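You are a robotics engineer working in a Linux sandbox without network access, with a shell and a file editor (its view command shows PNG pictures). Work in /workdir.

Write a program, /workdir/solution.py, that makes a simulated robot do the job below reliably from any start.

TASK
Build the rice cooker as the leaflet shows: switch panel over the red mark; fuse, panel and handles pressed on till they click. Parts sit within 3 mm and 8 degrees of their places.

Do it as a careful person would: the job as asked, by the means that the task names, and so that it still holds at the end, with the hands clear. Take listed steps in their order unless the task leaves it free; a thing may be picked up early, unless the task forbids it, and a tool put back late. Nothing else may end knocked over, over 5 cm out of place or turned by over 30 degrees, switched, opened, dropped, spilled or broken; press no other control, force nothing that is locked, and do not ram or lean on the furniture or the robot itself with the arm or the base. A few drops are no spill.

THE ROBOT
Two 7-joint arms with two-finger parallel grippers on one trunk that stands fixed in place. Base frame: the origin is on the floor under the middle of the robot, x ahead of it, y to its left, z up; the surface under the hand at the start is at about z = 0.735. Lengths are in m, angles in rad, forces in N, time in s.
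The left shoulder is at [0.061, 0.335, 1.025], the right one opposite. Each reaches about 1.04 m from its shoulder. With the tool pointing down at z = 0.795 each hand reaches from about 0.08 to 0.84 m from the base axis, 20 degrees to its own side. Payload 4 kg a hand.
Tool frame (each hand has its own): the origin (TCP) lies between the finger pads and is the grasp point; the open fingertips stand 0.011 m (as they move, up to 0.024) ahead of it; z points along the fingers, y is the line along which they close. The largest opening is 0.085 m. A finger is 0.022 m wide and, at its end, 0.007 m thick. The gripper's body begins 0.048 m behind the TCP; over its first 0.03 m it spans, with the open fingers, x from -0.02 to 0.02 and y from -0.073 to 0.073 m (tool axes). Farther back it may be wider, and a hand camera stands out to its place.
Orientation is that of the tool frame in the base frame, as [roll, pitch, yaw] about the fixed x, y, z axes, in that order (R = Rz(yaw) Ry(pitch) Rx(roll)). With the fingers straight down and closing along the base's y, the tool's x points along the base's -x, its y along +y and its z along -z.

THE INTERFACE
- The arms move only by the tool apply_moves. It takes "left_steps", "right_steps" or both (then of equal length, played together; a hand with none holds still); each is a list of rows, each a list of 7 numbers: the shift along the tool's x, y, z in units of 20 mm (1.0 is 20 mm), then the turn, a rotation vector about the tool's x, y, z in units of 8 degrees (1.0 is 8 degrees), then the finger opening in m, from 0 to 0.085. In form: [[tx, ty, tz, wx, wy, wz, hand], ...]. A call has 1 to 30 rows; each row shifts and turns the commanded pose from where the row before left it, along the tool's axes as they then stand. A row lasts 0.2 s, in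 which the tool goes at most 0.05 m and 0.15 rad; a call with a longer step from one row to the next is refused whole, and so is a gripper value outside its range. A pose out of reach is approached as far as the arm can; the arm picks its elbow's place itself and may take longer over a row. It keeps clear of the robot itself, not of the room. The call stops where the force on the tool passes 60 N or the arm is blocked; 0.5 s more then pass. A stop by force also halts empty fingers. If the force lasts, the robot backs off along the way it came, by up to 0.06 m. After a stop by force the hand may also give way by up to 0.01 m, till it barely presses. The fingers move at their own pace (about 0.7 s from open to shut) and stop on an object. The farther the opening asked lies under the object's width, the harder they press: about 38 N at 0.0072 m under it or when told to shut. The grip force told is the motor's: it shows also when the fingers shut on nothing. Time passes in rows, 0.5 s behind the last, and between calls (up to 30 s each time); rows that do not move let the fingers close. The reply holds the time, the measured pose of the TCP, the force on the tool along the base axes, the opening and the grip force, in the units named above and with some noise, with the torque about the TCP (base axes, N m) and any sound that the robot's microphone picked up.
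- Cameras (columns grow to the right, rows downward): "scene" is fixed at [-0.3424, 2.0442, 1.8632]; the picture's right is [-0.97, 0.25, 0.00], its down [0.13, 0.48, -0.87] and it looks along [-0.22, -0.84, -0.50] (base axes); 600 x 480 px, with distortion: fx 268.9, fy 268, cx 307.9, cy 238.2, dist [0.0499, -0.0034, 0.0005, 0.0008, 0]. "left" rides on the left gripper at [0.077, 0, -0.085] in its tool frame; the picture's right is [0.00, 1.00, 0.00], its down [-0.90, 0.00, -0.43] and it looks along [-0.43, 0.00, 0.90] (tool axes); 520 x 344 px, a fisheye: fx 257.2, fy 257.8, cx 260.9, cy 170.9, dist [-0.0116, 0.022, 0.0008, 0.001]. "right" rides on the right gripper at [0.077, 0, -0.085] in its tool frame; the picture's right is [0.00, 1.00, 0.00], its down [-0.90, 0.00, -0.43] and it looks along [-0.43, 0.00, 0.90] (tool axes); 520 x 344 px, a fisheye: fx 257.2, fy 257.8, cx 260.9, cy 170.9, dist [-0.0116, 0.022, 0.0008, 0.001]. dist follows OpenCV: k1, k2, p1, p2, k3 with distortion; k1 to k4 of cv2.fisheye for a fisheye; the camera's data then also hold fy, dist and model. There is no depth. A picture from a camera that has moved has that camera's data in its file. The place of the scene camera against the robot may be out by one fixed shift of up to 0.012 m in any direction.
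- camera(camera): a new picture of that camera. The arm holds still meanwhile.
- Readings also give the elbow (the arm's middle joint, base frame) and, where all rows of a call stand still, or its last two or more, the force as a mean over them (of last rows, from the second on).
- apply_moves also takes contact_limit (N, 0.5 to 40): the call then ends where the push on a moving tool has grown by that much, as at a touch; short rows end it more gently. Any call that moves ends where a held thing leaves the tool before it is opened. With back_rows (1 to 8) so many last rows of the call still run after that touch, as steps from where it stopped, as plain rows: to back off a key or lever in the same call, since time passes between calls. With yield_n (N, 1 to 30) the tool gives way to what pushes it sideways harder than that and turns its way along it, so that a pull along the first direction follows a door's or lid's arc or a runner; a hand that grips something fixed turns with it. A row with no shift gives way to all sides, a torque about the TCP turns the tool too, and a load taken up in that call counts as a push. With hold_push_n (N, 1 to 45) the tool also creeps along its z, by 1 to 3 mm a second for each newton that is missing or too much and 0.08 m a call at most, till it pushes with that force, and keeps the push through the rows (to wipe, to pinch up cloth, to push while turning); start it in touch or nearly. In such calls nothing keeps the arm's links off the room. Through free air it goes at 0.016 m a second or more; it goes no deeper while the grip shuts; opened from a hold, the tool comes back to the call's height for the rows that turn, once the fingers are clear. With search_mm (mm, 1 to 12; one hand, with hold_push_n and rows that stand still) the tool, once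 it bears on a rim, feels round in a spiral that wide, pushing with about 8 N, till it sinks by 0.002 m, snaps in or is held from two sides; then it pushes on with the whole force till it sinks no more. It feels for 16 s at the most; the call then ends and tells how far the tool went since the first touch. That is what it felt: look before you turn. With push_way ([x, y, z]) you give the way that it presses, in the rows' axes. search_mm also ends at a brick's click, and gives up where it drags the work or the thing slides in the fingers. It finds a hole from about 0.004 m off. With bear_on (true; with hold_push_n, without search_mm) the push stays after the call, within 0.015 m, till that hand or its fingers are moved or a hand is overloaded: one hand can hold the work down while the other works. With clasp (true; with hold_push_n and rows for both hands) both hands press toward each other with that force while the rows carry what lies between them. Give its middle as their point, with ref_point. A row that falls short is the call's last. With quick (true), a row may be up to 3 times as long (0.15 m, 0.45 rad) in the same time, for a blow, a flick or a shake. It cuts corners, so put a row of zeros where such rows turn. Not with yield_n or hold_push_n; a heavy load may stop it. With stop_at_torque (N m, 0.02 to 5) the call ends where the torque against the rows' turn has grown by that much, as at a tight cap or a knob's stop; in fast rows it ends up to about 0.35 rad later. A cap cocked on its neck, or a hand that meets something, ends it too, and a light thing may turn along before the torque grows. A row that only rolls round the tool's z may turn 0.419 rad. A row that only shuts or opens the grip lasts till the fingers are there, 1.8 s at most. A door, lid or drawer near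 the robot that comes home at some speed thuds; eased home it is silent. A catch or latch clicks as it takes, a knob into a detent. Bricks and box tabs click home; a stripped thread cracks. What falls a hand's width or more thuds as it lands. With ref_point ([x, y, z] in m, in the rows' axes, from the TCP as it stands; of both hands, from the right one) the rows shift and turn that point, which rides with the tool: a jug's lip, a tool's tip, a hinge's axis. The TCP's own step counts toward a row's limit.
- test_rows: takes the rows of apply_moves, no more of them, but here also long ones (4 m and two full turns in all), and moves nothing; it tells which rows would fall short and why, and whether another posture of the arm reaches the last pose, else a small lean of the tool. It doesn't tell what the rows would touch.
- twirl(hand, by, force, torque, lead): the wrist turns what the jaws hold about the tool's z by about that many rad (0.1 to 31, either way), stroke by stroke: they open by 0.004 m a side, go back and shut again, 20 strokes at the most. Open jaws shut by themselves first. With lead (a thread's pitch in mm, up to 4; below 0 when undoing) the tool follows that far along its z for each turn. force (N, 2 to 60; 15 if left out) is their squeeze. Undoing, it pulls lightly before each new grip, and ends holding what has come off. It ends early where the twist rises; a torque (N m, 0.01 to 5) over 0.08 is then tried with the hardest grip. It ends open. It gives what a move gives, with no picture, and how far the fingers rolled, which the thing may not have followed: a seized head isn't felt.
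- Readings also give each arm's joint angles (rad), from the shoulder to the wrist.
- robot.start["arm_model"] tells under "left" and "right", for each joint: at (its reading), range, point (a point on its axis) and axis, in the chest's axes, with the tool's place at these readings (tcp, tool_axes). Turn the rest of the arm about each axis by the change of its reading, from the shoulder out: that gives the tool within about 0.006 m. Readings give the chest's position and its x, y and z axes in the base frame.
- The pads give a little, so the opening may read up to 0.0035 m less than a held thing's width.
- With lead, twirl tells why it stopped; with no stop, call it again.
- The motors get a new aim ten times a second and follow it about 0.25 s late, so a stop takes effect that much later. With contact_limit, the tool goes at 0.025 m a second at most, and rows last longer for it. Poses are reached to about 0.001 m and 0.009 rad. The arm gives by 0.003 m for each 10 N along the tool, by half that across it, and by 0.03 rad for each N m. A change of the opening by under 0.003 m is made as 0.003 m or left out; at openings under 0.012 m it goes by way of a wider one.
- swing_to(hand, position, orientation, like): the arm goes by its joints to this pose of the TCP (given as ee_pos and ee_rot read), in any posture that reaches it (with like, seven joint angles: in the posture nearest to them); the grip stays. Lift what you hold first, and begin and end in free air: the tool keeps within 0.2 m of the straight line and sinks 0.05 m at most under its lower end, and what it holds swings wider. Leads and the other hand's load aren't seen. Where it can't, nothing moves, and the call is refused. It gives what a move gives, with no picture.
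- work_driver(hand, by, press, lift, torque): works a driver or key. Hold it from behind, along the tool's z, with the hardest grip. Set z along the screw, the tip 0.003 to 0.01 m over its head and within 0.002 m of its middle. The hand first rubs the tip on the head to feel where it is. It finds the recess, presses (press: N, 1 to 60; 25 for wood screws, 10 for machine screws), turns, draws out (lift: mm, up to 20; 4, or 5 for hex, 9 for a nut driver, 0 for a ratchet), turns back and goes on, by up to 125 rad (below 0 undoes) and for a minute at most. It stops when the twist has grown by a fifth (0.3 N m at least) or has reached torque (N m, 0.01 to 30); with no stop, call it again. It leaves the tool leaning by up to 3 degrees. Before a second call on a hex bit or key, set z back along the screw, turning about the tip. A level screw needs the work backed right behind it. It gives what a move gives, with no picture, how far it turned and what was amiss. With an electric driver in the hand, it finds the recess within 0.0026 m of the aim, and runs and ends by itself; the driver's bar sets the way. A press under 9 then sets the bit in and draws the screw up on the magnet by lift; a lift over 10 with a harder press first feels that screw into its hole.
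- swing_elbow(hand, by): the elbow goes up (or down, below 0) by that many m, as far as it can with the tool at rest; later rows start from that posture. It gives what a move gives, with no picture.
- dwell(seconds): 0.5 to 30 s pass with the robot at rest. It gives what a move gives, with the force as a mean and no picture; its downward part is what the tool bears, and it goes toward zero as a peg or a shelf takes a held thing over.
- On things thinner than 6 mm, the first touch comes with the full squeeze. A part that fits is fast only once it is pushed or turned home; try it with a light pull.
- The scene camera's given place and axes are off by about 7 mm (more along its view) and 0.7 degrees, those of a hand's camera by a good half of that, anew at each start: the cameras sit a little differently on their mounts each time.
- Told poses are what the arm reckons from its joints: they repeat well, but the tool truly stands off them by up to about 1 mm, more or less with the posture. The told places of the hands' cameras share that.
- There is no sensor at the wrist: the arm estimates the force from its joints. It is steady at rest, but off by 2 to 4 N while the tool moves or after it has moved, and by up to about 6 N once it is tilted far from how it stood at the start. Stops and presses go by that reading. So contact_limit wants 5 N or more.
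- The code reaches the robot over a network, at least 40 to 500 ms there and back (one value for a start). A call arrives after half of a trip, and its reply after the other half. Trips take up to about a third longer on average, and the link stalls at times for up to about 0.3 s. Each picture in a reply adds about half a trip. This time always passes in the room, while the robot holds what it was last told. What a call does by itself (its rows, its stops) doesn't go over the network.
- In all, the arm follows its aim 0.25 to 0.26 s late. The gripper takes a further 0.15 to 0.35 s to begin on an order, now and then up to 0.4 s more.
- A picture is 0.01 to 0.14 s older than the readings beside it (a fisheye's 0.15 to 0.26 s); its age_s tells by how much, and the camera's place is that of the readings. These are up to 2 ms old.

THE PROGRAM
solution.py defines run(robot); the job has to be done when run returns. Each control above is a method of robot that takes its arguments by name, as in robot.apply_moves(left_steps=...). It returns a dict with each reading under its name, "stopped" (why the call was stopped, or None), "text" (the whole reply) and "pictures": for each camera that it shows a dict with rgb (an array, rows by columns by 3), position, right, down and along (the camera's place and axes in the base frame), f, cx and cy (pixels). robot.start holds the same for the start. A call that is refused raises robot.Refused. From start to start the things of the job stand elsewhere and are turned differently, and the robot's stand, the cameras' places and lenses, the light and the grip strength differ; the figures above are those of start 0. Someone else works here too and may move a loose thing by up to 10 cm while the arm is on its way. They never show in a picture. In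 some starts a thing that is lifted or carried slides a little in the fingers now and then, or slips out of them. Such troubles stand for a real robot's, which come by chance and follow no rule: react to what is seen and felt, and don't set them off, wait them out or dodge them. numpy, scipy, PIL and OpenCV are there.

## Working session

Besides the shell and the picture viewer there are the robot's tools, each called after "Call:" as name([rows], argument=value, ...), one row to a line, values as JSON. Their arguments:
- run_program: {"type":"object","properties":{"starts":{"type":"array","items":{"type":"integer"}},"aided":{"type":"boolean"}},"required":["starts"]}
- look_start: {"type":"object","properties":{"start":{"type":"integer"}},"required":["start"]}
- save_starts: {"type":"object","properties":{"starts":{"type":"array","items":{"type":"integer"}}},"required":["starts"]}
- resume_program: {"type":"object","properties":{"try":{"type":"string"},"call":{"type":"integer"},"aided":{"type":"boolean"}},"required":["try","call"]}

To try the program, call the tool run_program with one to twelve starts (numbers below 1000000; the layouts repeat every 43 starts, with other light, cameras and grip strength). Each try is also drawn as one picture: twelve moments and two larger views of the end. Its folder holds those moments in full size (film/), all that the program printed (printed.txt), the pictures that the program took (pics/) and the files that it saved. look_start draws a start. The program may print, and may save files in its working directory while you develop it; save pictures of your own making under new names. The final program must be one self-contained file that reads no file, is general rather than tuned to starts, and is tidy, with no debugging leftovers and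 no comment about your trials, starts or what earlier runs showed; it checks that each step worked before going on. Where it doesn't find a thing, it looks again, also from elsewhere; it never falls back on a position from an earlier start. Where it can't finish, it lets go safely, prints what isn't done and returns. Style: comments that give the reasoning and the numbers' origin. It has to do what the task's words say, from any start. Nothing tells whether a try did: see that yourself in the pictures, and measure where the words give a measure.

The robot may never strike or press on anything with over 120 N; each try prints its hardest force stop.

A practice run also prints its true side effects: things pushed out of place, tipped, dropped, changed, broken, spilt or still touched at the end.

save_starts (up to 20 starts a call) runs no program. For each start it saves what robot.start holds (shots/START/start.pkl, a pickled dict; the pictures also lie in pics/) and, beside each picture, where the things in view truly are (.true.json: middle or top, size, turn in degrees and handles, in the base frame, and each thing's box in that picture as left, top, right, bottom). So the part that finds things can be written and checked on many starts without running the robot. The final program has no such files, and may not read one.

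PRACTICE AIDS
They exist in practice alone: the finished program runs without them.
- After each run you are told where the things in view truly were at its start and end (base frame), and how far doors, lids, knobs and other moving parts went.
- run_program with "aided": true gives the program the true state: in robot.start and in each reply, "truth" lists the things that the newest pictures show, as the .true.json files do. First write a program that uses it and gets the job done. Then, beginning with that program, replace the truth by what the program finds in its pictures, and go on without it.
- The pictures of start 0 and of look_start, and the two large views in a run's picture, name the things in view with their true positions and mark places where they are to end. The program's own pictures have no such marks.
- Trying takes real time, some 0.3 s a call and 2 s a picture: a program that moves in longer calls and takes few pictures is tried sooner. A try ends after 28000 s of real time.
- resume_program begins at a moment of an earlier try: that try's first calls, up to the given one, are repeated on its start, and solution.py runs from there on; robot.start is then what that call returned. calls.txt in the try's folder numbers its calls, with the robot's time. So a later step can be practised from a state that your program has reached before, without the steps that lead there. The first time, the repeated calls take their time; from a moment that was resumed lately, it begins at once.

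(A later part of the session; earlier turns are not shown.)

```bash
cd /workdir && ls && wc -l src/*.py && cat build.py && cat src/dev.py && cat src/p0_head.py src/p1_shapes.py
```

```text
build.py
cal.pkl
cal0.pkl
dl.py
fix_l0.npy
fix_r0.npy
geo.py
kin.py
lib.py
m1.py
m2.py
m3.py
m4.py
m5.py
meas.py
mont.py
pics
runs
shots
solution.py
src
start0
t1.py
tc.py
tf.py
tf2.py
tg.py
tm.py
v
xlib.py
   38 src/dev.py
   84 src/p0_head.py
  322 src/p1_shapes.py
  221 src/p2_vision.py
  168 src/p2b_find.py
  140 src/p3_arm.py
  231 src/p4_plan.py
  213 src/p5_job.py
 1417 total
import sys
parts=sys.argv[1:]
open('/workdir/solution.py','w').write(''.join(open(f'/workdir/src/{p}.py').read() for p in parts))


# ================================================================ development hooks (not in the final file)
import pickle, traceback
LOG = []


class Spy:
    def __init__(self, robot):
        self._robot, self.start, self.Refused = robot, robot.start, robot.Refused
        self.calls = 0
        self.last = robot.start
        self.truth = {}
        LOG.append(("start", {}, robot.start))

    def __getattr__(self, name):
        def call(**kw):
            reply = getattr(self._robot, name)(**kw)
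            self.calls += 1
            self.last = reply
            LOG.append((name, {k: v for k, v in kw.items() if not k.endswith("_steps")}, reply))
            return reply
        return call


_run = run


def run(robot):
    global SPY
    SPY = Spy(robot)
    np.set_printoptions(precision=4, suppress=True, linewidth=200)
    try:
        _run(SPY)
    except Exception:
        print(traceback.format_exc())
    with open("log.pkl", "wb") as f:
        pickle.dump(LOG, f)
"""Build the rice cooker of the leaflet, part by part.

The program keeps a model of the bench: every part is a few boxes and tubes with a pose.
The hand cameras find the parts by their outlines and colours, and each pose is fitted
anew just before the part is gripped or something is put on it. A small planner chooses
hand, grip and way so that nothing is touched; a part that lies on its side, or that no
single grip can bring to its seat, is first stood on a free spot of the bench. Every part
is looked at in its seat before the next one is fetched.

Lengths are in metres (MM turns millimetres into them), poses are 4 x 4 matrices in the
robot's base frame.
"""
import heapq
import itertools
from collections import namedtuple
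from functools import cache, cached_property

import cv2
import numpy as np
from scipy.spatial.transform import Rotation

MM = 0.001
DEG = np.pi / 180
X, Y, Z = np.eye(3)
BENCH_Z = 0.735                       # the top of the bench, as the task gives it


class Trouble(Exception):
    """A step did not come off; the text says what was seen or felt."""


# ---------------------------------------------------------------- poses

def turn(vector):
    """The rotation matrix of a rotation vector."""
    return cv2.Rodrigues(np.asarray(vector, float))[0]


def turn_vector(matrix):
    return Rotation.from_matrix(matrix).as_rotvec()


def frame(origin=(0, 0, 0), axes=np.eye(3)):
    pose = np.eye(4)
    pose[:3, :3], pose[:3, 3] = axes, origin
    return pose


def spin(angle):
    return frame(axes=turn(angle * Z))


def raised(pose, height):
    return frame(height * Z) @ pose


def inverse(pose):
    return frame(-pose[:3, :3].T @ pose[:3, 3], pose[:3, :3].T)


def carry(pose, points):
    """Points given in the pose's own axes, in the outer frame."""
    return points @ pose[:3, :3].T + pose[:3, 3]


def nudged(pose, step, axes, pivot):
    """The pose shifted by step[:3] and turned about the pivot by step[3:], both in these axes."""
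    rotation = turn(axes @ step[3:])
    return frame(pivot - rotation @ pivot + axes @ step[:3], rotation) @ pose


def apart(a, b):
    """The distance and the angle between two poses."""
    cosine = (np.trace(a[:3, :3].T @ b[:3, :3]) - 1) / 2
    return np.linalg.norm(a[:3, 3] - b[:3, 3]), np.arccos(np.clip(cosine, -1, 1))


def unit(vectors):
    return vectors / (np.linalg.norm(vectors, axis=-1, keepdims=True) + 1e-12)


def polar(radius, degrees):
    return radius * np.cos(degrees * DEG), radius * np.sin(degrees * DEG)


# ---------------------------------------------------------------- shapes (built from millimetres)
# An edge sample is a row of seven numbers: a point, the tangent there, and a polarity:
# +1 where the inside of the outline is the brighter side, -1 the darker, 0 if it varies.

def line(start, end, polarity=0):
    start, end = np.array(start) * MM, np.array(end) * MM
    count = int(np.clip(np.linalg.norm(end - start) / (2 * MM), 3, 16))
    share = (np.arange(count)[:, None] + 1) / (count + 1)
    return np.c_[start + share * (end - start), np.tile([*unit(end - start), polarity], (count, 1))]


def circle(radius, z, at=(0, 0), polarity=0):
    count = int(np.clip(3 * radius, 12, 90))
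    angle = np.arange(count) * 2 * np.pi / count
    cos, sin, one = np.cos(angle), np.sin(angle), np.ones(count)
    return np.c_[np.c_[at[0] + radius * cos, at[1] + radius * sin, z * one] * MM,
                 -sin, cos, 0 * one, polarity * one]


def rectangle(xs, ys, z, polarity=0):
    corners = [(xs[0], ys[0], z), (xs[1], ys[0], z), (xs[1], ys[1], z), (xs[0], ys[1], z)]
    return np.vstack([line(corners[i - 1], corners[i], polarity) for i in range(4)])


def slab(low, high, eye, rays):
    """Where rays enter and leave the space between two values of each coordinate."""
    rays = np.where(np.abs(rays) < 1e-9, 1e-9, rays)
    first, second = (low - eye) / rays, (high - eye) / rays
    return np.minimum(first, second), np.maximum(first, second)


SKIN = 0.3 * MM     # rays meet a solid this far under its surface, so it does not hide its own edges


class Box:
    def __init__(self, xs, ys, zs):
        self.spans = [sorted(xs), sorted(ys), sorted(zs)]
        self.low, self.high = np.array(self.spans).T * MM

    def distance(self, points):
        out = np.maximum(self.low - points, points - self.high)
        return np.linalg.norm(np.maximum(out, 0), axis=1) + np.minimum(out.max(1), 0)

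    def hit(self, eye, rays):
        """How far each ray goes before it meets the solid."""
        enter, leave = slab(self.low + SKIN, self.high - SKIN, eye, rays)
        enter, leave = enter.max(1), leave.min(1)
        return np.where((enter < leave) & (leave > 0), enter, np.inf)

    def top(self, polarity):
        xs, ys, zs = self.spans
        return rectangle(xs, ys, zs[1], polarity)

    def edges(self):
        xs, ys, zs = self.spans
        return np.vstack([rectangle(xs, ys, z) for z in zs]
                         + [line((x, y, zs[0]), (x, y, zs[1])) for x in xs for y in ys])


class Tube:
    """An upright cylinder, with a bore or without."""

    def __init__(self, radius, zs, bore=0, at=(0, 0)):
        self.sizes = radius, zs, at
        self.radius, self.bore, self.at = radius * MM, bore * MM, np.array(at) * MM
        self.low = np.r_[self.at - self.radius, zs[0] * MM]
        self.high = np.r_[self.at + self.radius, zs[1] * MM]

    def distance(self, points):
        radius = np.linalg.norm(points[:, :2] - self.at, axis=1)
        across = np.maximum(radius - self.radius, self.bore - radius if self.bore else -1)
        along = np.maximum(self.low[2] - points[:, 2], points[:, 2] - self.high[2])
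        return (np.hypot(np.maximum(across, 0), np.maximum(along, 0))
                + np.minimum(np.maximum(across, along), 0))

    def _within(self, radius, eye, rays):
        offset = eye[:2] - self.at
        square = (rays[:, :2] ** 2).sum(1) + 1e-12
        middle = -rays[:, :2] @ offset / square
        rest = middle ** 2 - (offset @ offset - radius ** 2) / square
        half = np.where(rest > 0, np.sqrt(np.abs(rest)), -np.inf)
        return middle - half, middle + half

    def hit(self, eye, rays):
        enter, leave = slab(self.low[2] + SKIN, self.high[2] - SKIN, eye[2], rays[:, 2])
        near, far = self._within(self.radius - SKIN, eye, rays)
        enter, leave = np.maximum(enter, near), np.minimum(leave, far)
        if self.bore:
            near, far = self._within(self.bore + SKIN, eye, rays)
            enter = np.where((near < enter) & (enter < far), far, enter)
        return np.where((enter < leave) & (leave > 0), enter, np.inf)

    def edges(self):
        radius, zs, at = self.sizes
        return np.vstack([circle(radius, z, at) for z in zs])

    def flanks(self, eye):
        """The two straight lines of its outline, seen from the eye."""
        radius, zs, at = self.sizes
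        offset = eye[:2] - self.at
        heading = np.arctan2(offset[1], offset[0])
        spread = np.arccos(min(1, self.radius / np.linalg.norm(offset)))
        feet = [np.add(at, polar(radius, (heading + side * spread) / DEG)) for side in (-1, 1)]
        return np.vstack([line((*foot, zs[0]), (*foot, zs[1])) for foot in feet])


Pinch = namedtuple("Pinch", "point direction width cost")


class Kind:
    """A sort of part, upright, with the origin in the middle of its underside.

    solids:  what the hand must keep clear of, and what hides other things
    edges:   what the cameras see of it; flanked are the tubes whose sides show as well
    alike:   the turns that leave it the same; a round part has them in steps of 15 degrees
    pinches: where the fingers may close
    bite:    how far under its top the fingertips may reach, in mm
    rests:   the ways it can lie on the bench besides upright
    spare:   how much wider than the part the fingers come down, in mm
    """

    def __init__(self, name, solids, edges, colour, folds, pinches=(), bite=0, spare=12,
                 flanked=(), flips=False, rests=()):
        self.name, self.solids, self.colour, self.flanked = name, solids, colour, flanked
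        self.edges = np.vstack(edges)
        self.low = np.min([solid.low for solid in solids], axis=0)
        self.high = np.max([solid.high for solid in solids], axis=0)
        self.middle = np.r_[0, 0, self.high[2] / 2]
        self.folds, self.round, self.rests = folds, folds == ROUND, [np.eye(3), *rests]
        self.alike = [spin(2 * np.pi * i / folds) for i in range(folds)]
        if flips:
            over = frame(2 * self.middle, turn(np.pi * X))
            self.alike += [pose @ over for pose in self.alike]
        self.pinches, self.bite, self.spare = pinches, bite * MM, spare * MM
        self.skin = np.vstack([solid.edges()[::2, :3] for solid in solids])
        self.reach = np.linalg.norm(self.skin - self.middle, axis=1).max()
        cloud = np.random.default_rng(0).uniform(self.low, self.high, (3000, 3))
        self.core = cloud[self.distance(cloud) < -0.5 * MM][:80]

    def distance(self, points):
        return np.min([solid.distance(points) for solid in self.solids], axis=0)


ROUND = 24
ON_SIDE, ON_END = turn(np.pi / 2 * X), turn(np.pi / 2 * Y)
HEADINGS = range(0, 360, 15)
PIN_CIRCLE = [polar(42, angle) for angle in (90, 210, 330)]
SOCKET = polar(44, 30)
THERMOSTAT = polar(44, 150)
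FRONT_BLADE, FRONT_LEDGE = 91.8, 6      # radius of the blade, height of the ledge under it
SIDE_BLADE, SIDE_LEDGE = 95, 68


def pinch(x, y, degrees, width, cost=0):
    return Pinch(np.array([x, y, 0]) * MM, np.array([*polar(1, degrees), 0]), width * MM, cost)


def across(width):
    """Pinches through the axis of a round part."""
    return [pinch(0, 0, angle, width) for angle in HEADINGS if angle < 180]


def on_wall(inner, outer):
    """Pinches with one finger on either side of a ring."""
    return [pinch(*polar((inner + outer) / 2, angle), angle, outer - inner) for angle in HEADINGS]


def block(name, length, width, height, colour, bite, **more):
    """A grip 4 mm off the middle keeps the fingers farther from the shell's wall."""
    box = Box((-length / 2, length / 2), (-width / 2, width / 2), (0, height))
    pinches = [pinch(0, 0, 0, length), pinch(0, 0, 90, width),
               Pinch(np.array([0, 0, height / 2]) * MM, Z, height * MM, 0),
               *[pinch(0, y, 0, length, 0.3) for y in (-4, 4)]]
    return Kind(name, [box], [box.edges()], colour, 2, pinches, bite, **more)


# All sizes were triangulated from close pictures of the parts.
# The base's red mark, the shell's front ledge and the switch arm's bar point along -y.
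SOCKET_BOX = Box((SOCKET[0] - 16.4, SOCKET[0] + 16.4), (SOCKET[1] - 9.4, SOCKET[1] + 9.4), (8, 14))
BASE = Kind(
    "base",
    [Tube(81, (0, 8)), Tube(81, (8, 16), 72), Tube(76.5, (16, 26), 72), Tube(4.8, (8, 26)),
     Tube(8, (8, 18.7), at=THERMOSTAT), *[Tube(3, (8, 18), at=pin) for pin in PIN_CIRCLE],
     SOCKET_BOX,
     Box((-9.5, -5.5), (-62, -50), (8, 18)), Box((5.5, 9.5), (-62, -50), (8, 18))],
    [circle(72, 25.7, polarity=-1), circle(72, 8.4, polarity=1), circle(81, 15.7),
     circle(3.6, 26, polarity=1), circle(8, 18.7, THERMOSTAT, 1),
     *[circle(2.2, 18, pin, 1) for pin in PIN_CIRCLE], SOCKET_BOX.top(1)],
    "dark", 1)
POST_TUBE = Tube(7.6, (0, 22), 3.3)
POST = Kind("ceramic post", [POST_TUBE], [POST_TUBE.edges(), circle(3.4, 20.7)], "pale", ROUND,
            across(15.2), bite=15, flanked=[POST_TUBE], flips=True)
FUSE = block("thermal fuse", 26, 12, 16, "orange", bite=8, flips=True, rests=[ON_SIDE])
LEVER = Kind(
    "switch arm", [Tube(11, (0, 8), 5.5), Box((-4.5, 4.5), (-67, -9), (0, 8))],
    [circle(11, 8), circle(6.3, 8, polarity=-1), line((-4.5, -12, 8), (-4.5, -67, 8)),
     line((4.5, -67, 8), (4.5, -12, 8)), line((-4.5, -67, 8), (4.5, -67, 8))],
    "pale", 1, [pinch(0, -28, 0, 9), pinch(0, -28, 90, 78, 3)], bite=6)
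SPRING_TUBE = Tube(8, (0, 12), 6)
SPRING = Kind("sensor spring", [SPRING_TUBE], [circle(8.05, z, polarity=1) for z in (1, 11.3)],
              "gold", ROUND, across(16), bite=9, flanked=[SPRING_TUBE], flips=True)
# A flat pad, 22 mm wide, meets the plate's bore 8.3 mm from its middle.
PLATE = Kind(
    "heating plate", [Tube(60, (11, 19), 13.8), *[Tube(3, (0, 11), at=pin) for pin in PIN_CIRCLE]],
    [circle(60, 19), circle(60.2, 11), circle(14.1, 18.7), *[circle(4.2, 19, pin) for pin in PIN_CIRCLE]],
    "pale", 3, on_wall(8.3, 60), bite=9, spare=8)
SENSOR_TUBE = Tube(12.4, (0, 16))
SENSOR = Kind("pot sensor", [SENSOR_TUBE], [SENSOR_TUBE.edges(), circle(3.8, 16)], "pale", ROUND,
              across(24.8), bite=5, flanked=[SENSOR_TUBE])
SHELL_TUBE = Tube(81, (0, 100), 77)
LEDGES = [Box((-20.5, 20.5), (-100, -80), (0, FRONT_LEDGE)),
          *[Box((80 * s, 102 * s), (-15.3, 15.3), (SIDE_LEDGE - 4, SIDE_LEDGE)) for s in (-1, 1)]]
BLADES = [Box((-10, 10), (-FRONT_BLADE - 2, -FRONT_BLADE + 2), (FRONT_LEDGE, 20.6)),
          *[Box((SIDE_BLADE * s - 2.2, SIDE_BLADE * s + 2.2), (-10, 10), (SIDE_LEDGE, 78.6)) for s in (-1, 1)]]
SHELL = Kind(
    "shell", [SHELL_TUBE, *LEDGES, *BLADES],
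    [circle(81, 100, polarity=1), circle(77, 99.7, polarity=-1), circle(81, 0), circle(77, 1),
     *[box.top(-1) for box in LEDGES], *[box.top(1) for box in BLADES]],
    "pale", 1, on_wall(76.2, 81), bite=20, spare=20, flanked=[SHELL_TUBE])
PANEL = block("switch panel", 46, 16, 56, "red", bite=20, rests=[ON_SIDE])
HANDLE = block("side handle", 46, 22, 17, "dark", bite=11)
POT_TUBE = Tube(71.8, (7, 89), 68.7)
POT = Kind(
    "inner pot", [POT_TUBE, Tube(77, (86, 89.4), 68.7), Tube(69, (0, 10))],
    [circle(77, 89.4, polarity=1), circle(68.7, 89, polarity=-1), circle(71.8, 7), circle(68.7, 10)],
    "dark", ROUND, on_wall(67.6, 77), bite=10, spare=16, flanked=[POT_TUBE])
KNOB_TUBE = Tube(15, (31, 42))
LID = Kind(
    "lid", [Tube(66, (0, 8)), Tube(78, (8, 10.6)), Tube(55, (10, 17)), Tube(30, (17, 22)),
            Tube(7, (22, 31)), KNOB_TUBE],
    [circle(78, 10.6), circle(15.3, 42)], "pale", ROUND, across(30), bite=12, spare=16,
    flanked=[KNOB_TUBE])

COUNTS = {SHELL: 1, BASE: 1, POT: 1, LID: 1, PLATE: 1,
          PANEL: 1, FUSE: 1, LEVER: 1, HANDLE: 2, SENSOR: 1, SPRING: 1, POST: 3}
LARGE = [SHELL, BASE, POT, LID, PLATE]


def obstacle(name, solid):
    return Kind(name, [solid], [solid.edges()], None, 1)


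# The furniture keeps its place around the middle of the blue mat (x ahead, y to the left).
MAT_HALF = np.array([185, 350]) * MM
WALL = obstacle("wall", Box((-700, 700), (-500, -385), (-100, 900)))
NEXT_PLACE = obstacle("next workplace", Box((-200, 400), (375, 1000), (0, 70)))
LEAFLET = obstacle("leaflet", Box((0, 60), (-215, 215), (0, 340)))
LEAFLET_ON_MAT = frame((175 * MM, 0, 0), turn(37 * DEG * Y))
IDLE_HAND = obstacle("other hand", Tube(105, (-30, 400)))


class Thing:
    def __init__(self, kind, pose):
        self.kind, self.pose = kind, pose
        self.host = None              # what it sits on, once it is fitted

    @property
    def middle(self):
        return carry(self.pose, self.kind.middle)

    def distance(self, points):
        return self.kind.distance(carry(inverse(self.pose), points))

    def hit(self, eye, rays):
        eye, rays = carry(inverse(self.pose), eye), rays @ self.pose[:3, :3]
        enter, leave = slab(self.kind.low, self.kind.high, eye, rays)
        near, length = enter.max(1) < leave.min(1), np.full(len(rays), np.inf)
        if near.any():
            length[near] = np.min([solid.hit(eye, rays[near]) for solid in self.kind.solids], axis=0)
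        return length


def resting(kind, x, y, heading, rest=np.eye(3)):
    """The pose of a part that rests on the bench with its middle over x, y."""
    axes = turn(heading * Z) @ rest
    middle = axes @ kind.middle
    return frame((x - middle[0], y - middle[1], BENCH_Z - (kind.skin @ axes[2]).min()), axes)


# ---------------------------------------------------------------- the gripper

CAMERA = np.array([0.077, 0, -0.085])         # in the tool frame, as the task gives them
CAMERA_AXES = np.array([[0, 1, 0], [-0.9026, 0, -0.4305], [-0.4305, 0, 0.9026]]).T
WRIST = 0.31                                  # from the tool point back to the wrist's middle
PAD = 11 * MM                                 # half a finger's width


def tip_ahead(opening):
    """How far the fingertips stand ahead of the tool point: they swing on 57.5 mm links,
    from 11 mm when open to 24 mm when shut."""
    return np.sqrt(0.0575 ** 2 - (opening / 2 - 0.0055) ** 2) - 0.033


def hand_balls(opening):
    """Balls (x, y, z, radius) that cover the hand, measured in pictures of one hand by the other.
    The fingers are bare points; all the rest is made some 4 mm too large."""
    half, tip = opening / 2 / MM, tip_ahead(opening) / MM
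    balls = [(x, side * (half + y), tip - back, 0)
             for side in (-1, 1) for x in (-11, -4, 4, 11)
             for back, thick in ((0, 7), (5, 9), (11, 11), (18, 13), (26, 14), (36, 15))
             for y in (0, thick)]
    for side, x in itertools.product((-1, 1), (-9, 9)):
        balls += [(x, side * (half + y), tip - 50, 12) for y in (8, 24)]
        balls += [(x, side * y, z, 14) for y, z in ((half / 2 + 42, -58), (60, -80), (30, -60))]
    balls += [(x, y, -60, 13) for x in (-9, 9) for y in (-12, 12)]
    balls += [(0, 0, -85, 30), (-43, -10, -92, 18), (-43, 10, -92, 18), (-43, 0, -108, 22),
              (82, 0, -98, 27), (55, 0, -115, 18), (60, -25, -148, 29), (60, 25, -148, 29)]
    balls += [(0, 0, z, 44) for z in (-125, -160, -195)]
    balls += [(0, 0, z, 56) for z in (-235, -275, -310)]
    return np.array(balls) * MM


def hand_screens(opening):
    """Boxes that hide from the hand's camera what the fingers and their links hide."""
    half, tip = opening / 2 / MM, tip_ahead(opening) / MM
    boxes = [Box((-21, 21), (-78, 78), (-100, tip - 52))]
    for side in (-1, 1):
        boxes += [Box((-12.5, 12.5), (side * half, side * (half + 15)), (tip - 40, tip + 1.5)),
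                  Box((-21, 21), (side * (half - 3), side * (half + 36)), (-60, tip - 36))]
    return boxes
```

```bash
cd /workdir && cat src/p2_vision.py
```

```text
# ---------------------------------------------------------------- pictures

def sample(image, pixels, mode=cv2.INTER_LINEAR):
    return cv2.remap(image, pixels.astype(np.float32), None, mode, borderMode=cv2.BORDER_REPLICATE)


class Eye:
    """What is learnt about one hand's camera: how it really sits, and its colour cast."""

    def __init__(self):
        self.error = np.zeros(6)      # shift and turn, in the camera's own axes
        self.gain = np.ones(3)


class Shot:
    """One fisheye picture of a hand camera."""

    def __init__(self, picture, eye, opening):
        self.eye, self.rgb, self.lens = eye, picture["rgb"], picture["dist"]
        self.focal = np.array([picture["f"], picture["fy"]])
        self.centre = np.array([picture["cx"], picture["cy"]])
        axes = np.array([picture["right"], picture["down"], picture["along"]]).T
        self.told = frame(picture["position"], Rotation.from_matrix(axes).as_matrix())
        self.tool = self.told @ inverse(frame(CAMERA, CAMERA_AXES))
        self.screens = hand_screens(opening)

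    @property
    def pose(self):
        return self.told @ frame(self.eye.error[:3], turn(self.eye.error[3:]))

    @property
    def place(self):
        return self.pose[:3, 3]

    @cached_property
    def _light(self):
        """The square root evens out the contrast of edges in light and in shadow."""
        return cv2.GaussianBlur(np.sqrt(self.rgb.astype(np.float32) / 255 + 0.01), (0, 0), 0.6)

    @cached_property
    def _yellow(self):
        """The spring's coils glitter all over; only its hue shows where it ends."""
        _, green, blue = cv2.split(cv2.GaussianBlur(np.float32(self.rgb * self.eye.gain + 10), (0, 0), 0.6))
        return np.dstack([0.3 * np.clip(np.log(green / blue), 0.05, 0.6)] * 3)

    def tones(self, kind):
        """The picture in which to look for the edges of this kind of part."""
        return self._yellow if kind.colour == "gold" else self._light

    def _stretch(self, angle):
        return 1 + sum(k * angle ** (2 * i + 2) for i, k in enumerate(self.lens))

    def project(self, points):
        local = carry(inverse(self.pose), points)
        off_axis = np.hypot(local[..., 0], local[..., 1]) + 1e-12
        angle = np.minimum(np.arctan2(off_axis, local[..., 2]), 1.6)
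        return self.centre + self.focal * local[..., :2] * (angle * self._stretch(angle) / off_axis)[..., None]

    def rays(self, pixels):
        flat = (pixels - self.centre) / self.focal
        angle = stretched = np.linalg.norm(flat, axis=-1)
        for _ in range(4):
            angle = stretched / self._stretch(angle)
        local = np.concatenate([unit(flat) * np.sin(angle)[..., None], np.cos(angle)[..., None]], -1)
        return local @ self.pose[:3, :3].T

    def covers(self, pixels):
        """The picture's corners are black from 1.05 focal lengths on."""
        size = np.array(self.rgb.shape[1::-1])
        return (np.all((pixels > 4) & (pixels < size - 5), axis=-1)
                & (np.linalg.norm((pixels - self.centre) / self.focal, axis=-1) < 1.02))

    def free_run(self, rays, things):
        """How far the rays go before they meet the hand or one of the things."""
        eye, local = carry(inverse(self.tool), self.place), rays @ self.tool[:3, :3]
        return np.min([box.hit(eye, local) for box in self.screens]
                      + [thing.hit(self.place, rays) for thing in things], axis=0)

    def open_view(self, things):
        """A mask of the picture: 1 where neither the hand nor one of the things is in the way."""
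        shape = self.rgb.shape[1::-1]
        grid = np.stack(np.meshgrid(*[np.arange(1.5, size, 4) for size in shape]), -1)
        pixels = grid.reshape(-1, 2)
        free = self.covers(pixels) & np.isinf(self.free_run(self.rays(pixels), things))
        return cv2.resize(free.reshape(grid.shape[:2]).astype(np.float32), shape)

    def shows(self, points, things):
        length = np.linalg.norm(points - self.place, axis=1)
        return (self.covers(self.project(points))
                & (self.free_run(unit(points - self.place), things) > length - 0.5 * MM))

    def edges_of(self, thing, others):
        """The thing's edge samples that should be in sight, in its own frame."""
        eye = carry(inverse(thing.pose), self.place)
        edges = np.vstack([thing.kind.edges] + [tube.flanks(eye) for tube in thing.kind.flanked])
        return edges[self.shows(carry(thing.pose, edges[:, :3]), [thing, *others])]

    def outline(self, pose, edges):
        """Pixels of the edge samples, and their normals (inward) in the picture."""
        pixels = self.project(carry(pose, edges[:, :3]))
        along = unit(self.project(carry(pose, edges[:, :3] + 0.1 * MM * edges[:, 3:6])) - pixels)
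        return pixels, np.c_[along[:, 1], -along[:, 0]]

    def colour_at(self, points):
        return sample(self.rgb, self.project(points)[None])[0] * self.eye.gain


# ---------------------------------------------------------------- fitting a part's pose to its edges

FAINT = 0.025       # a step in tone over one pixel that stands clear of the cameras' grain

Fit = namedtuple("Fit", "share count")    # the share of the visible edge samples that were found


def edge_strength(steps, polarity):
    """The strength of steps in tone (last axis: colours), nil where they go the wrong way."""
    wrong = polarity * steps.sum(-1) < 0
    return np.where(wrong, 0, np.linalg.norm(steps, axis=-1))


def snap(tones, pixels, normals, polarity, reach):
    """The strongest edge within reach of each pixel along its normal: offset and strength."""
    offsets = np.arange(-reach - 0.75, reach + 0.76, 0.25)
    path = pixels[:, None] + offsets[:, None] * normals[:, None]
    sideways = 0.7 * normals[:, None, ::-1] * (1, -1)
    profile = sum(sample(tones, path + k * sideways, cv2.INTER_CUBIC) for k in (-1, 0, 1)) / 3
    strength = edge_strength(profile[:, 4:] - profile[:, :-4], polarity[:, None])
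    before, at, after = strength[:, :-2], strength[:, 1:-1], strength[:, 2:]
    offsets = offsets[3:-3]
    # Only true peaks count, and of two alike the nearer one.
    rank = np.where((at >= before) & (at > after), at, 0) * np.exp(-0.5 * (offsets / reach) ** 2)
    best = np.arange(len(pixels)), rank.argmax(1)
    bend = before[best] - 2 * at[best] + after[best] - 1e-9
    shift = np.clip(0.5 * (before[best] - after[best]) / bend, -1, 1)
    return offsets[best[1]] + 0.25 * shift, np.where(rank[best] > 0, at[best], 0)


def sweep(thing, shots, others, spans, axes=np.eye(3)):
    """Move the thing to the best of a grid of poses. spans: {degree of freedom: values}."""
    steps = np.zeros((np.prod([len(values) for values in spans.values()]), 6))
    steps[:, list(spans)] = list(itertools.product(*spans.values()))
    score = np.zeros(len(steps))
    turns, group = np.unique(steps[:, 3:], axis=0, return_inverse=True)
    for shot in shots:
        smooth = cv2.GaussianBlur(shot.tones(thing.kind), (0, 0), 0.7)
        slopes = [cv2.Sobel(smooth, -1, 1 - i, i, scale=1 / 8) for i in range(2)]
        for index, rotation in enumerate(turns):
            turned = Thing(thing.kind, nudged(thing.pose, np.r_[0, 0, 0, rotation], axes, thing.middle))
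            edges = shot.edges_of(turned, others)
            if len(edges) == 0:
                continue
            members = group.ravel() == index
            _, normals = shot.outline(turned.pose, edges)
            pixels = shot.project(carry(turned.pose, edges[:, :3]) + (steps[members, :3] @ axes.T)[:, None])
            slope = sum(sample(slopes[i], pixels) * normals[:, i, None] for i in range(2))
            strength = edge_strength(slope, edges[:, 6])
            # A blank surface scores about 0.25, and so must an edge that is out of sight.
            score[members] += (strength / (strength + FAINT) - 0.25).sum(1)
    thing.pose = nudged(thing.pose, steps[score.argmax()], axes, thing.middle)


def refine(things, shots, others, doubt, axes=np.eye(3), mount=np.zeros(6), reaches=(3, 2, 1.5, 1.5)):
    """Least-squares fit of the things' poses to the edges near their outlines.

    doubt: how far off each of the six degrees of freedom (in these axes) may be; 0 holds it.
    mount: the same for the cameras' mounts, which are then fitted along with the things."""
    eyes = list(dict.fromkeys(shot.eye for shot in shots))
    starts, errors = [(thing.pose, thing.middle) for thing in things], [eye.error for eye in eyes]
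    scale = np.array([doubt] * len(things) + [mount] * len(eyes), float)
    free = np.nonzero(scale)

    def adopt(values):
        steps = np.zeros(scale.shape)
        steps[free] = values * scale[free]
        for thing, (start, pivot), step in zip(things, starts, steps):
            thing.pose = nudged(start, step, axes, pivot)
        for eye, error, step in zip(eyes, errors, steps[len(things):]):
            eye.error = error + step

    def misses():
        return np.concatenate([((shot.project(carry(thing.pose, points)) - found) * normals).sum(1)
                               for shot, thing, points, found, normals in matches])

    values = np.zeros(len(free[0]))
    for reach in reaches:
        matches, strengths = [], []
        for shot, thing in itertools.product(shots, things):
            edges = shot.edges_of(thing, [other for other in things + others if other is not thing])
            if len(edges):
                pixels, normals = shot.outline(thing.pose, edges)
                offset, strength = snap(shot.tones(thing.kind), pixels, normals, edges[:, 6], reach)
                matches.append((shot, thing, edges[:, :3], pixels + offset[:, None] * normals, normals))
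                strengths.append(strength)
        if not matches:
            return Fit(0, 0)
        strength, miss, slopes = np.concatenate(strengths), misses(), []
        for probe in np.eye(len(values)) * 1e-3:
            adopt(values + probe)
            slopes.append((misses() - miss) / 1e-3)
        slopes, change = np.reshape(slopes, (len(values), len(miss))).T, np.zeros(len(values))
        for _ in range(5):
            # Neighbouring samples err together, so each counts as good to one pixel only.
            weight = strength ** 2 / (strength ** 2 + (2 * FAINT) ** 2)
            weight = weight / (1 + ((miss + slopes @ change) / (reach / 3)) ** 2)
            change = -np.linalg.solve(slopes.T * weight @ slopes + np.eye(len(values)),
                                      slopes.T @ (weight * miss) + values)
        values = values + change
        adopt(values)
    return Fit(np.mean((np.abs(misses()) < 0.8) & (strength > FAINT)), len(strength))


def settle(thing, shots, others, shift=6 * MM, swing=6 * DEG):
    """Fit a thing that rests on something level and is within shift and swing of its pose."""
    kind = thing.kind
    upright_round = kind.round and abs(thing.pose[2, 2]) > 0.9
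    slides = np.linspace(-shift, shift, 2 * int(np.ceil(shift / (1.2 * MM))) + 1)
    swings = np.linspace(-swing, swing, 2 * int(np.ceil(swing * kind.reach / (2.5 * MM))) + 1)
    sweep(thing, shots, others, {0: slides, 1: slides, 5: [0] if upright_round else swings})
    return refine([thing], shots, others, (3 * MM, 3 * MM, 0, 0, 0, 0 if upright_round else 5 * DEG))
```

```bash
cd /workdir && cat src/p2b_find.py src/p3_arm.py
```

```text
# ---------------------------------------------------------------- finding things

class Area:
    """A grid of level places, for pictures redrawn as if from straight above."""

    def __init__(self, low, high, cell):
        self.cell = cell
        self.places = np.stack(np.meshgrid(*map(np.arange, low, high, (cell, cell))), -1)

    def pixels(self, shot, z):
        """Where the shot shows each place at that height (worked out coarsely, then spread)."""
        shape = self.places.shape[1::-1]
        coarse = cv2.resize(self.places, (shape[0] // 3, shape[1] // 3))
        return cv2.resize(shot.project(np.dstack([coarse, np.full(coarse.shape[:2], z)])), shape)


MAT_COLOUR = np.array([98, 122, 140])         # every camera's colours are scaled to show it so


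def find_mat(shots):
    """The pose of the blue mat, or None; the cameras' colour casts are set by it."""
    area = Area((0.1, -0.9), (1.1, 0.7), 5 * MM)
    votes = np.zeros(area.places.shape[:2], np.float32)
    for shot in shots:
        pixels = area.pixels(shot, BENCH_Z)
        rgb = sample(cv2.GaussianBlur(shot.rgb, (0, 0), 1), pixels)
        red, green, blue = np.moveaxis(np.log(rgb + 4.0), -1, 0)
        seen = (sample(shot.open_view([]), pixels) > 0.5) & (rgb[..., 1] > 70)
        # Whatever the cast, the mat is the bluest large thing; wood is 0.6 less blue in the log.
        blueness = blue - red - np.percentile((blue - red)[seen], 95)
        mat = seen & (blueness > -0.13)
        votes += mat.astype(float) - (seen & (blueness < -0.5))
        shot.eye.gain = MAT_COLOUR / np.median(rgb[mat], axis=0)
    best, pose = 0.25, None                   # a quarter of the mat must have been seen
    offsets = np.stack(np.meshgrid(*[np.arange(-80, 81) * area.cell] * 2), -1)
    for heading in np.arange(-20, 21) * DEG:
        inside = np.all(np.abs(offsets @ turn(heading * Z)[:2, :2]) < MAT_HALF, axis=-1)
        score = cv2.filter2D(votes, -1, np.float32(inside / inside.sum()), borderType=cv2.BORDER_CONSTANT)
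        if score.max() > best:
            place = area.places[np.unravel_index(score.argmax(), score.shape)]
            best, pose = score.max(), frame((*place, BENCH_Z), turn(heading * Z))
    return pose


def has_colour(thing, shots, others):
    """Whether the pictures show the thing's colour where it is thought to be."""
    points, seen = carry(thing.pose, thing.kind.core), []
    for shot in shots:
        shown = shot.shows(points, others)
        if shown.mean() > 0.3:
            seen.append(np.median(shot.colour_at(points[shown]), axis=0))
    if not seen:
        return False
    red, green, blue = np.median(seen, axis=0) + 4
    grey = 0.75 < red / green < 1.35 and 0.8 < green / blue < 1.3
    return {"dark": grey and green < 125, "pale": grey and green > 85, "red": red > 1.6 * green,
            "orange": red > 1.1 * green > 1.3 * blue, "gold": green > 1.1 * blue}[thing.kind.colour]


def edge_field(kind, area, shots, masks, z):
    """The edges that lie at this height, as vectors of twice their direction, so that light
    and dark sides count alike. Edges at other heights do not line up between the pictures."""
    total, weight = 0, 0.7
    for shot, mask in zip(shots, masks):
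        pixels = area.pixels(shot, z)
        tones = sample(shot.tones(kind), pixels)
        dx, dy = (cv2.Sobel(tones, -1, 1 - i, i, scale=1 / 8) for i in range(2))
        field = np.dstack([cv2.transform(part, np.ones((1, 3))) for part in (dx * dx - dy * dy, 2 * dx * dy)])
        field /= (cv2.magnitude(*cv2.split(field)) + FAINT ** 2)[..., None]
        # A picture counts less from 0.3 m on, where its pixels grow larger than the grid's.
        square = ((area.places - shot.place[:2]) ** 2).sum(-1) + (shot.place[2] - z) ** 2
        seen = np.float32(sample(mask, pixels) * np.minimum(1, 0.3 ** 2 / square))[..., None]
        total, weight = total + field * seen, weight + seen
    return cv2.GaussianBlur(total / weight, (0, 0), 0.8)


def likely_places(kind, rest, area, shots, masks):
    """Scores and poses on the bench at which the part's upper outline matches the edges best."""
    model, above = Thing(kind, resting(kind, 0, 0, 0, rest)), np.array([0, 0, 100.0])
    upright = rest[2, 2] > 0.9
    edges = np.vstack([kind.edges] + [tube.flanks(100 * rest[2]) for tube in kind.flanked if not upright])
    points, tangents = carry(model.pose, edges[:, :3]), edges[:, 3:6] @ rest.T
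    upper = model.hit(above, unit(points - above)) > np.linalg.norm(points - above, axis=1) - MM
    levels = np.round(points[:, 2] / MM).astype(int)
    level = max(set(levels[upper]), key=lambda value: (levels[upper] == value).sum() + value / 5)
    chosen = upper & (np.abs(levels - level) < 2)
    field = edge_field(kind, area, shots, masks, level * MM)
    # The large parts have round outlines; their heading is looked for afterwards.
    circular = kind in LARGE or (kind.round and upright)
    headings = [0] if circular else np.arange(0, 2 * np.pi / min(kind.folds, 2), 3 * MM / kind.reach)
    half, scores = int(kind.reach / area.cell) + 2, []
    for heading in headings:
        axes = turn(heading * Z)
        column, row = np.round(points[chosen] @ axes[:2].T / area.cell).astype(int).T + half
        doubled = 2 * np.arctan2(*(tangents[chosen] @ axes[1::-1].T).T) + np.pi
        stencil = np.zeros((2 * half + 1, 2 * half + 1, 2), np.float32)
        np.add.at(stencil, (row, column), np.c_[np.cos(doubled), np.sin(doubled)] / len(row))
        scores.append(sum(cv2.filter2D(field[..., i], -1, stencil[..., i], borderType=cv2.BORDER_CONSTANT)
                          for i in range(2)))
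    score, best = np.max(scores, axis=0), np.argmax(scores, axis=0)
    peaks = np.argwhere((score == cv2.dilate(score, np.ones((11, 11)))) & (score > 0.12))
    return [(score[peak], resting(kind, *area.places[peak], headings[best[peak]], rest))
            for peak in map(tuple, peaks)]


def collide(thing, other):
    """Whether two things on the bench would take up the same room; the large ones are round."""
    return any(np.linalg.norm((carry(a.pose, a.kind.core) - b.middle)[:, :2], axis=1).min() < b.kind.high[1]
               if b.kind in LARGE else b.distance(carry(a.pose, a.kind.core)).min() < 2 * MM
               for a, b in ((thing, other), (other, thing)))


def candidates(kind, area, shots, others):
    """Things of this kind that the pictures may show in the area, the likeliest first."""
    masks = [shot.open_view(others) for shot in shots]
    found = sorted((place for rest in kind.rests for place in likely_places(kind, rest, area, shots, masks)),
                   key=lambda place: -place[0])
    for _, pose in found[:60]:
        thing = Thing(kind, pose)
        if has_colour(thing, shots, others) and not any(collide(thing, other) for other in others):
            yield thing


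def nearest(shots, thing, count):
    """The pictures that show the thing best."""
    points = carry(thing.pose, thing.kind.core)
    return sorted(shots, key=lambda shot: -shot.shows(points, []).mean()
                  / np.linalg.norm(shot.place - thing.middle) ** 2)[:count]


def find_heading(thing, shots, others):
    if not thing.kind.round:
        sweep(thing, nearest(shots, thing, 4), others,
              {5: np.arange(0, 2 * np.pi / thing.kind.folds, 3 * DEG)})


# The task gives 4 mm and 0.4 degrees for the error of a hand camera's mount.
MOUNT_DOUBT = np.r_[[3 * MM] * 3, [0.4 * DEG] * 3]
ON_BENCH = np.array([4 * MM, 4 * MM, 0, 0, 0, 5 * DEG])


def calibrate(things, shots, others):
    """Fit the large parts and the cameras' mounts together. The pictures face different ways,
    so a mount's error cannot hide in the parts' places."""
    for reaches in ((8, 8, 6, 6, 4), (4, 3, 2, 1.5, 1.5)):
        for thing in things:
            find_heading(thing, shots, [other for other in things + others if other is not thing])
        fit = refine(things, shots, others, ON_BENCH, mount=MOUNT_DOUBT, reaches=reaches)
    return fit


def slot_evidence(panel, shots, others):
    """Above 0 if the panel's slot is in the end that its pose takes for the underside, below 0
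    if it is in the other one. The slot's middle shows darker than the face on either side."""
    total = 0
    for shot, (z, sign) in itertools.product(shots, ((0, 1), (PANEL.high[2], -1))):
        points = carry(panel.pose, np.array([(x * MM, 0, z) for x in (-6, 0, 6, -18, 18)]))
        toward = shot.place - points[1]
        # How many pixels the slot's 8 mm take up in this picture.
        size = -sign * unit(toward) @ panel.pose[:3, 2] * 8 * MM * shot.focal[0] / np.linalg.norm(toward)
        if size > 2 and shot.shows(points, others).all():
            red = shot.colour_at(points)[:, 0] + 4
            darker = np.log(red[3:].mean() / red[:3].mean())
            print("   slot", sign, round(size, 1), round(darker, 2))  #dev
            total += sign * (size - 2) * np.clip(darker / 0.15 - 1, -1, 1)
    return total


# ---------------------------------------------------------------- arms

OPEN = 85 * MM
STRETCH = 0.725         # shoulder to wrist: 10 mm short of a straight arm
PACE, TURNING = 45 * MM, 0.14                 # a row may take 50 mm and 0.15 rad
FINGERS_DOWN = np.diag([-1.0, 1, -1])


def tool_axes(heading, lean=(0, 0, 0)):
    """Fingers down with the camera facing along the heading, then leant by a level turn."""
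    return turn(lean) @ turn(heading * Z) @ FINGERS_DOWN


def heading_and_lean(pose):
    hinge = np.cross(-Z, pose[:3, 2])
    lean = unit(hinge) * np.arctan2(np.linalg.norm(hinge), -pose[2, 2])
    level = turn(-lean) @ pose[:3, :3] @ FINGERS_DOWN
    return np.arctan2(level[1, 0], level[0, 0]), lean


def glide(start, end, laps=0, pace=PACE):
    """Poses, one a row, on the straight line; laps adds whole turns to the shortest turn."""
    (heading, lean), (last_heading, last_lean) = heading_and_lean(start), heading_and_lean(end)
    swing = (last_heading - heading + np.pi) % (2 * np.pi) - np.pi + 2 * np.pi * laps
    shift, tip = end[:3, 3] - start[:3, 3], last_lean - lean
    count = 1 + int(max(np.linalg.norm(shift) / pace, np.hypot(swing, np.linalg.norm(tip)) / TURNING))
    return [frame(start[:3, 3] + share * shift, tool_axes(heading + share * swing, lean + share * tip))
            for share in np.arange(1, count + 1) / count]


class Chain:
    """The joints of one arm, from the robot's own model of it."""

    def __init__(self, model, chest):
        self.zero, self.limits = np.array(model["at"]), np.array(model["range"])
        self.axes = unit(np.array(model["axis"]) @ chest[:3, :3].T)
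        self.points = carry(chest, np.array(model["point"]))
        self.tool = chest @ frame(
            model["tcp"], Rotation.from_matrix(np.transpose(model["tool_axes"])).as_matrix())
        self.shoulder = self.points[1]

    def forward(self, angles):
        """The tool's pose, and a point and the direction of each joint's axis."""
        rotation, shift, points, axes = np.eye(3), np.zeros(3), [], []
        for axis, point, change in zip(self.axes, self.points, angles - self.zero):
            points.append(rotation @ point + shift)
            axes.append(rotation @ axis)
            rotation = rotation @ turn(axis * change)
            shift = points[-1] - rotation @ point
        return frame(shift, rotation) @ self.tool, np.array(points), np.array(axes)

    def follow(self, angles, poses, spare):
        """The joint angles and elbow places on the way through these poses, or None where a
        joint gets nearer to its limit than spare. Like the robot, it moves the joints least."""
        least = np.minimum(self.limits[:, 0] + spare, angles - 0.01)
        most = np.maximum(self.limits[:, 1] - spare, angles + 0.01)
        elbows = []
        for pose in poses:
            for _ in range(2):
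                tool, points, axes = self.forward(angles)
                miss = np.r_[pose[:3, 3] - tool[:3, 3],
                             cv2.Rodrigues(pose[:3, :3] @ tool[:3, :3].T)[0][:, 0]]
                rates = np.c_[np.cross(axes, tool[:3, 3] - points), axes]
                angles = angles + rates @ np.linalg.solve(rates.T @ rates + 1e-4 * np.eye(6), miss)
            if np.any(angles < least) or np.any(angles > most):
                return None
            elbows.append(points[3])
        return angles, np.array(elbows)

    def stretch(self, pose):
        return np.linalg.norm(pose[:3, 3] - WRIST * pose[:3, 2] - self.shoulder)

    def drawn_in(self, pose):
        """The pose, shifted level toward the shoulder as far as is needed to reach it."""
        out = pose[:3, 3] - WRIST * pose[:3, 2] - self.shoulder
        excess = np.linalg.norm(out[:2]) - np.sqrt(max(STRETCH ** 2 - out[2] ** 2, 0))
        return frame(-max(excess, 0) * unit(out * (1, 1, 0))) @ pose


class Hand:
    """One arm with its gripper and camera."""

    def __init__(self, robot, side):
        self.robot, self.side, self.eye = robot, side, Eye()
        start = robot.start
        self.chain = Chain(start["arm_model"][side],
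                           frame(start["chest position"], np.transpose(start["chest axes"])))
        self.load = self.hold = None          # what it carries, and that thing's pose in the tool
        self.read(start)
        self.aim, self.asked = self.pose, OPEN

    def read(self, reply):
        def own(name):
            return np.array(reply[f"{self.side}_{name}"])

        self.pose = frame(own("ee_pos"), Rotation.from_euler("xyz", own("ee_rot")).as_matrix())
        self.angles, self.force = own("joint angles"), own("ft_force")
        self.opening, self.stopped = float(own("opening")), reply["stopped"]
        if self.load:
            self.load.pose = self.pose @ self.hold
        return reply

    def play(self, poses, **options):
        """Go through the poses, one a row. Returns the last reply."""
        for first in range(0, len(poses), 30):
            batch, rows = poses[first:first + 30], []
            for before, after in zip([self.aim] + batch, batch):
                step = inverse(before) @ after
                rows.append([*(step[:3, 3] / (20 * MM)).tolist(),
                             *(turn_vector(step[:3, :3]) / (8 * DEG)).tolist(), float(self.asked)])
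            reply = self.read(self.robot.apply_moves(**{f"{self.side}_steps": rows}, **options))
            # Rows count from the commanded pose, which the arm trails by up to 0.5 mm. So the
            # aim is kept by reckoning, drawn toward the readings, and reset after a stop.
            trail = self.pose[:3, 3] - batch[-1][:3, 3]
            trust = 1 if self.stopped or np.linalg.norm(trail) > 1.5 * MM else 0.25
            twist = turn_vector(self.pose[:3, :3] @ batch[-1][:3, :3].T)
            self.aim = nudged(batch[-1], trust * np.r_[trail, twist], np.eye(3), batch[-1][:3, 3])
            if self.stopped:
                break
        return reply

    def ease_to(self, pose, pace=8 * MM):
        """A slow straight move with two rows of rest, that ends within 0.3 mm."""
        return self.play(glide(self.aim, pose, pace=pace) + [pose, pose])

    def grip(self, opening):
        self.asked = np.clip(opening, 0, OPEN)
        return self.play([self.aim] * 2)

    def lift_elbow(self):
        """The elbow creeps sideways from move to move; at its highest it is clear of the wall."""
        elbow, wrist = self.chain.forward(self.angles)[1][[3, 5]] - self.chain.shoulder
        if abs(elbow @ unit(np.cross(wrist, Z))) > 60 * MM:
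            self.read(self.robot.swing_elbow(hand=self.side, by=0.2))
            self.aim = self.pose

    def look(self):
        return Shot(self.robot.camera(camera=self.side)["pictures"][self.side], self.eye, self.opening)
```

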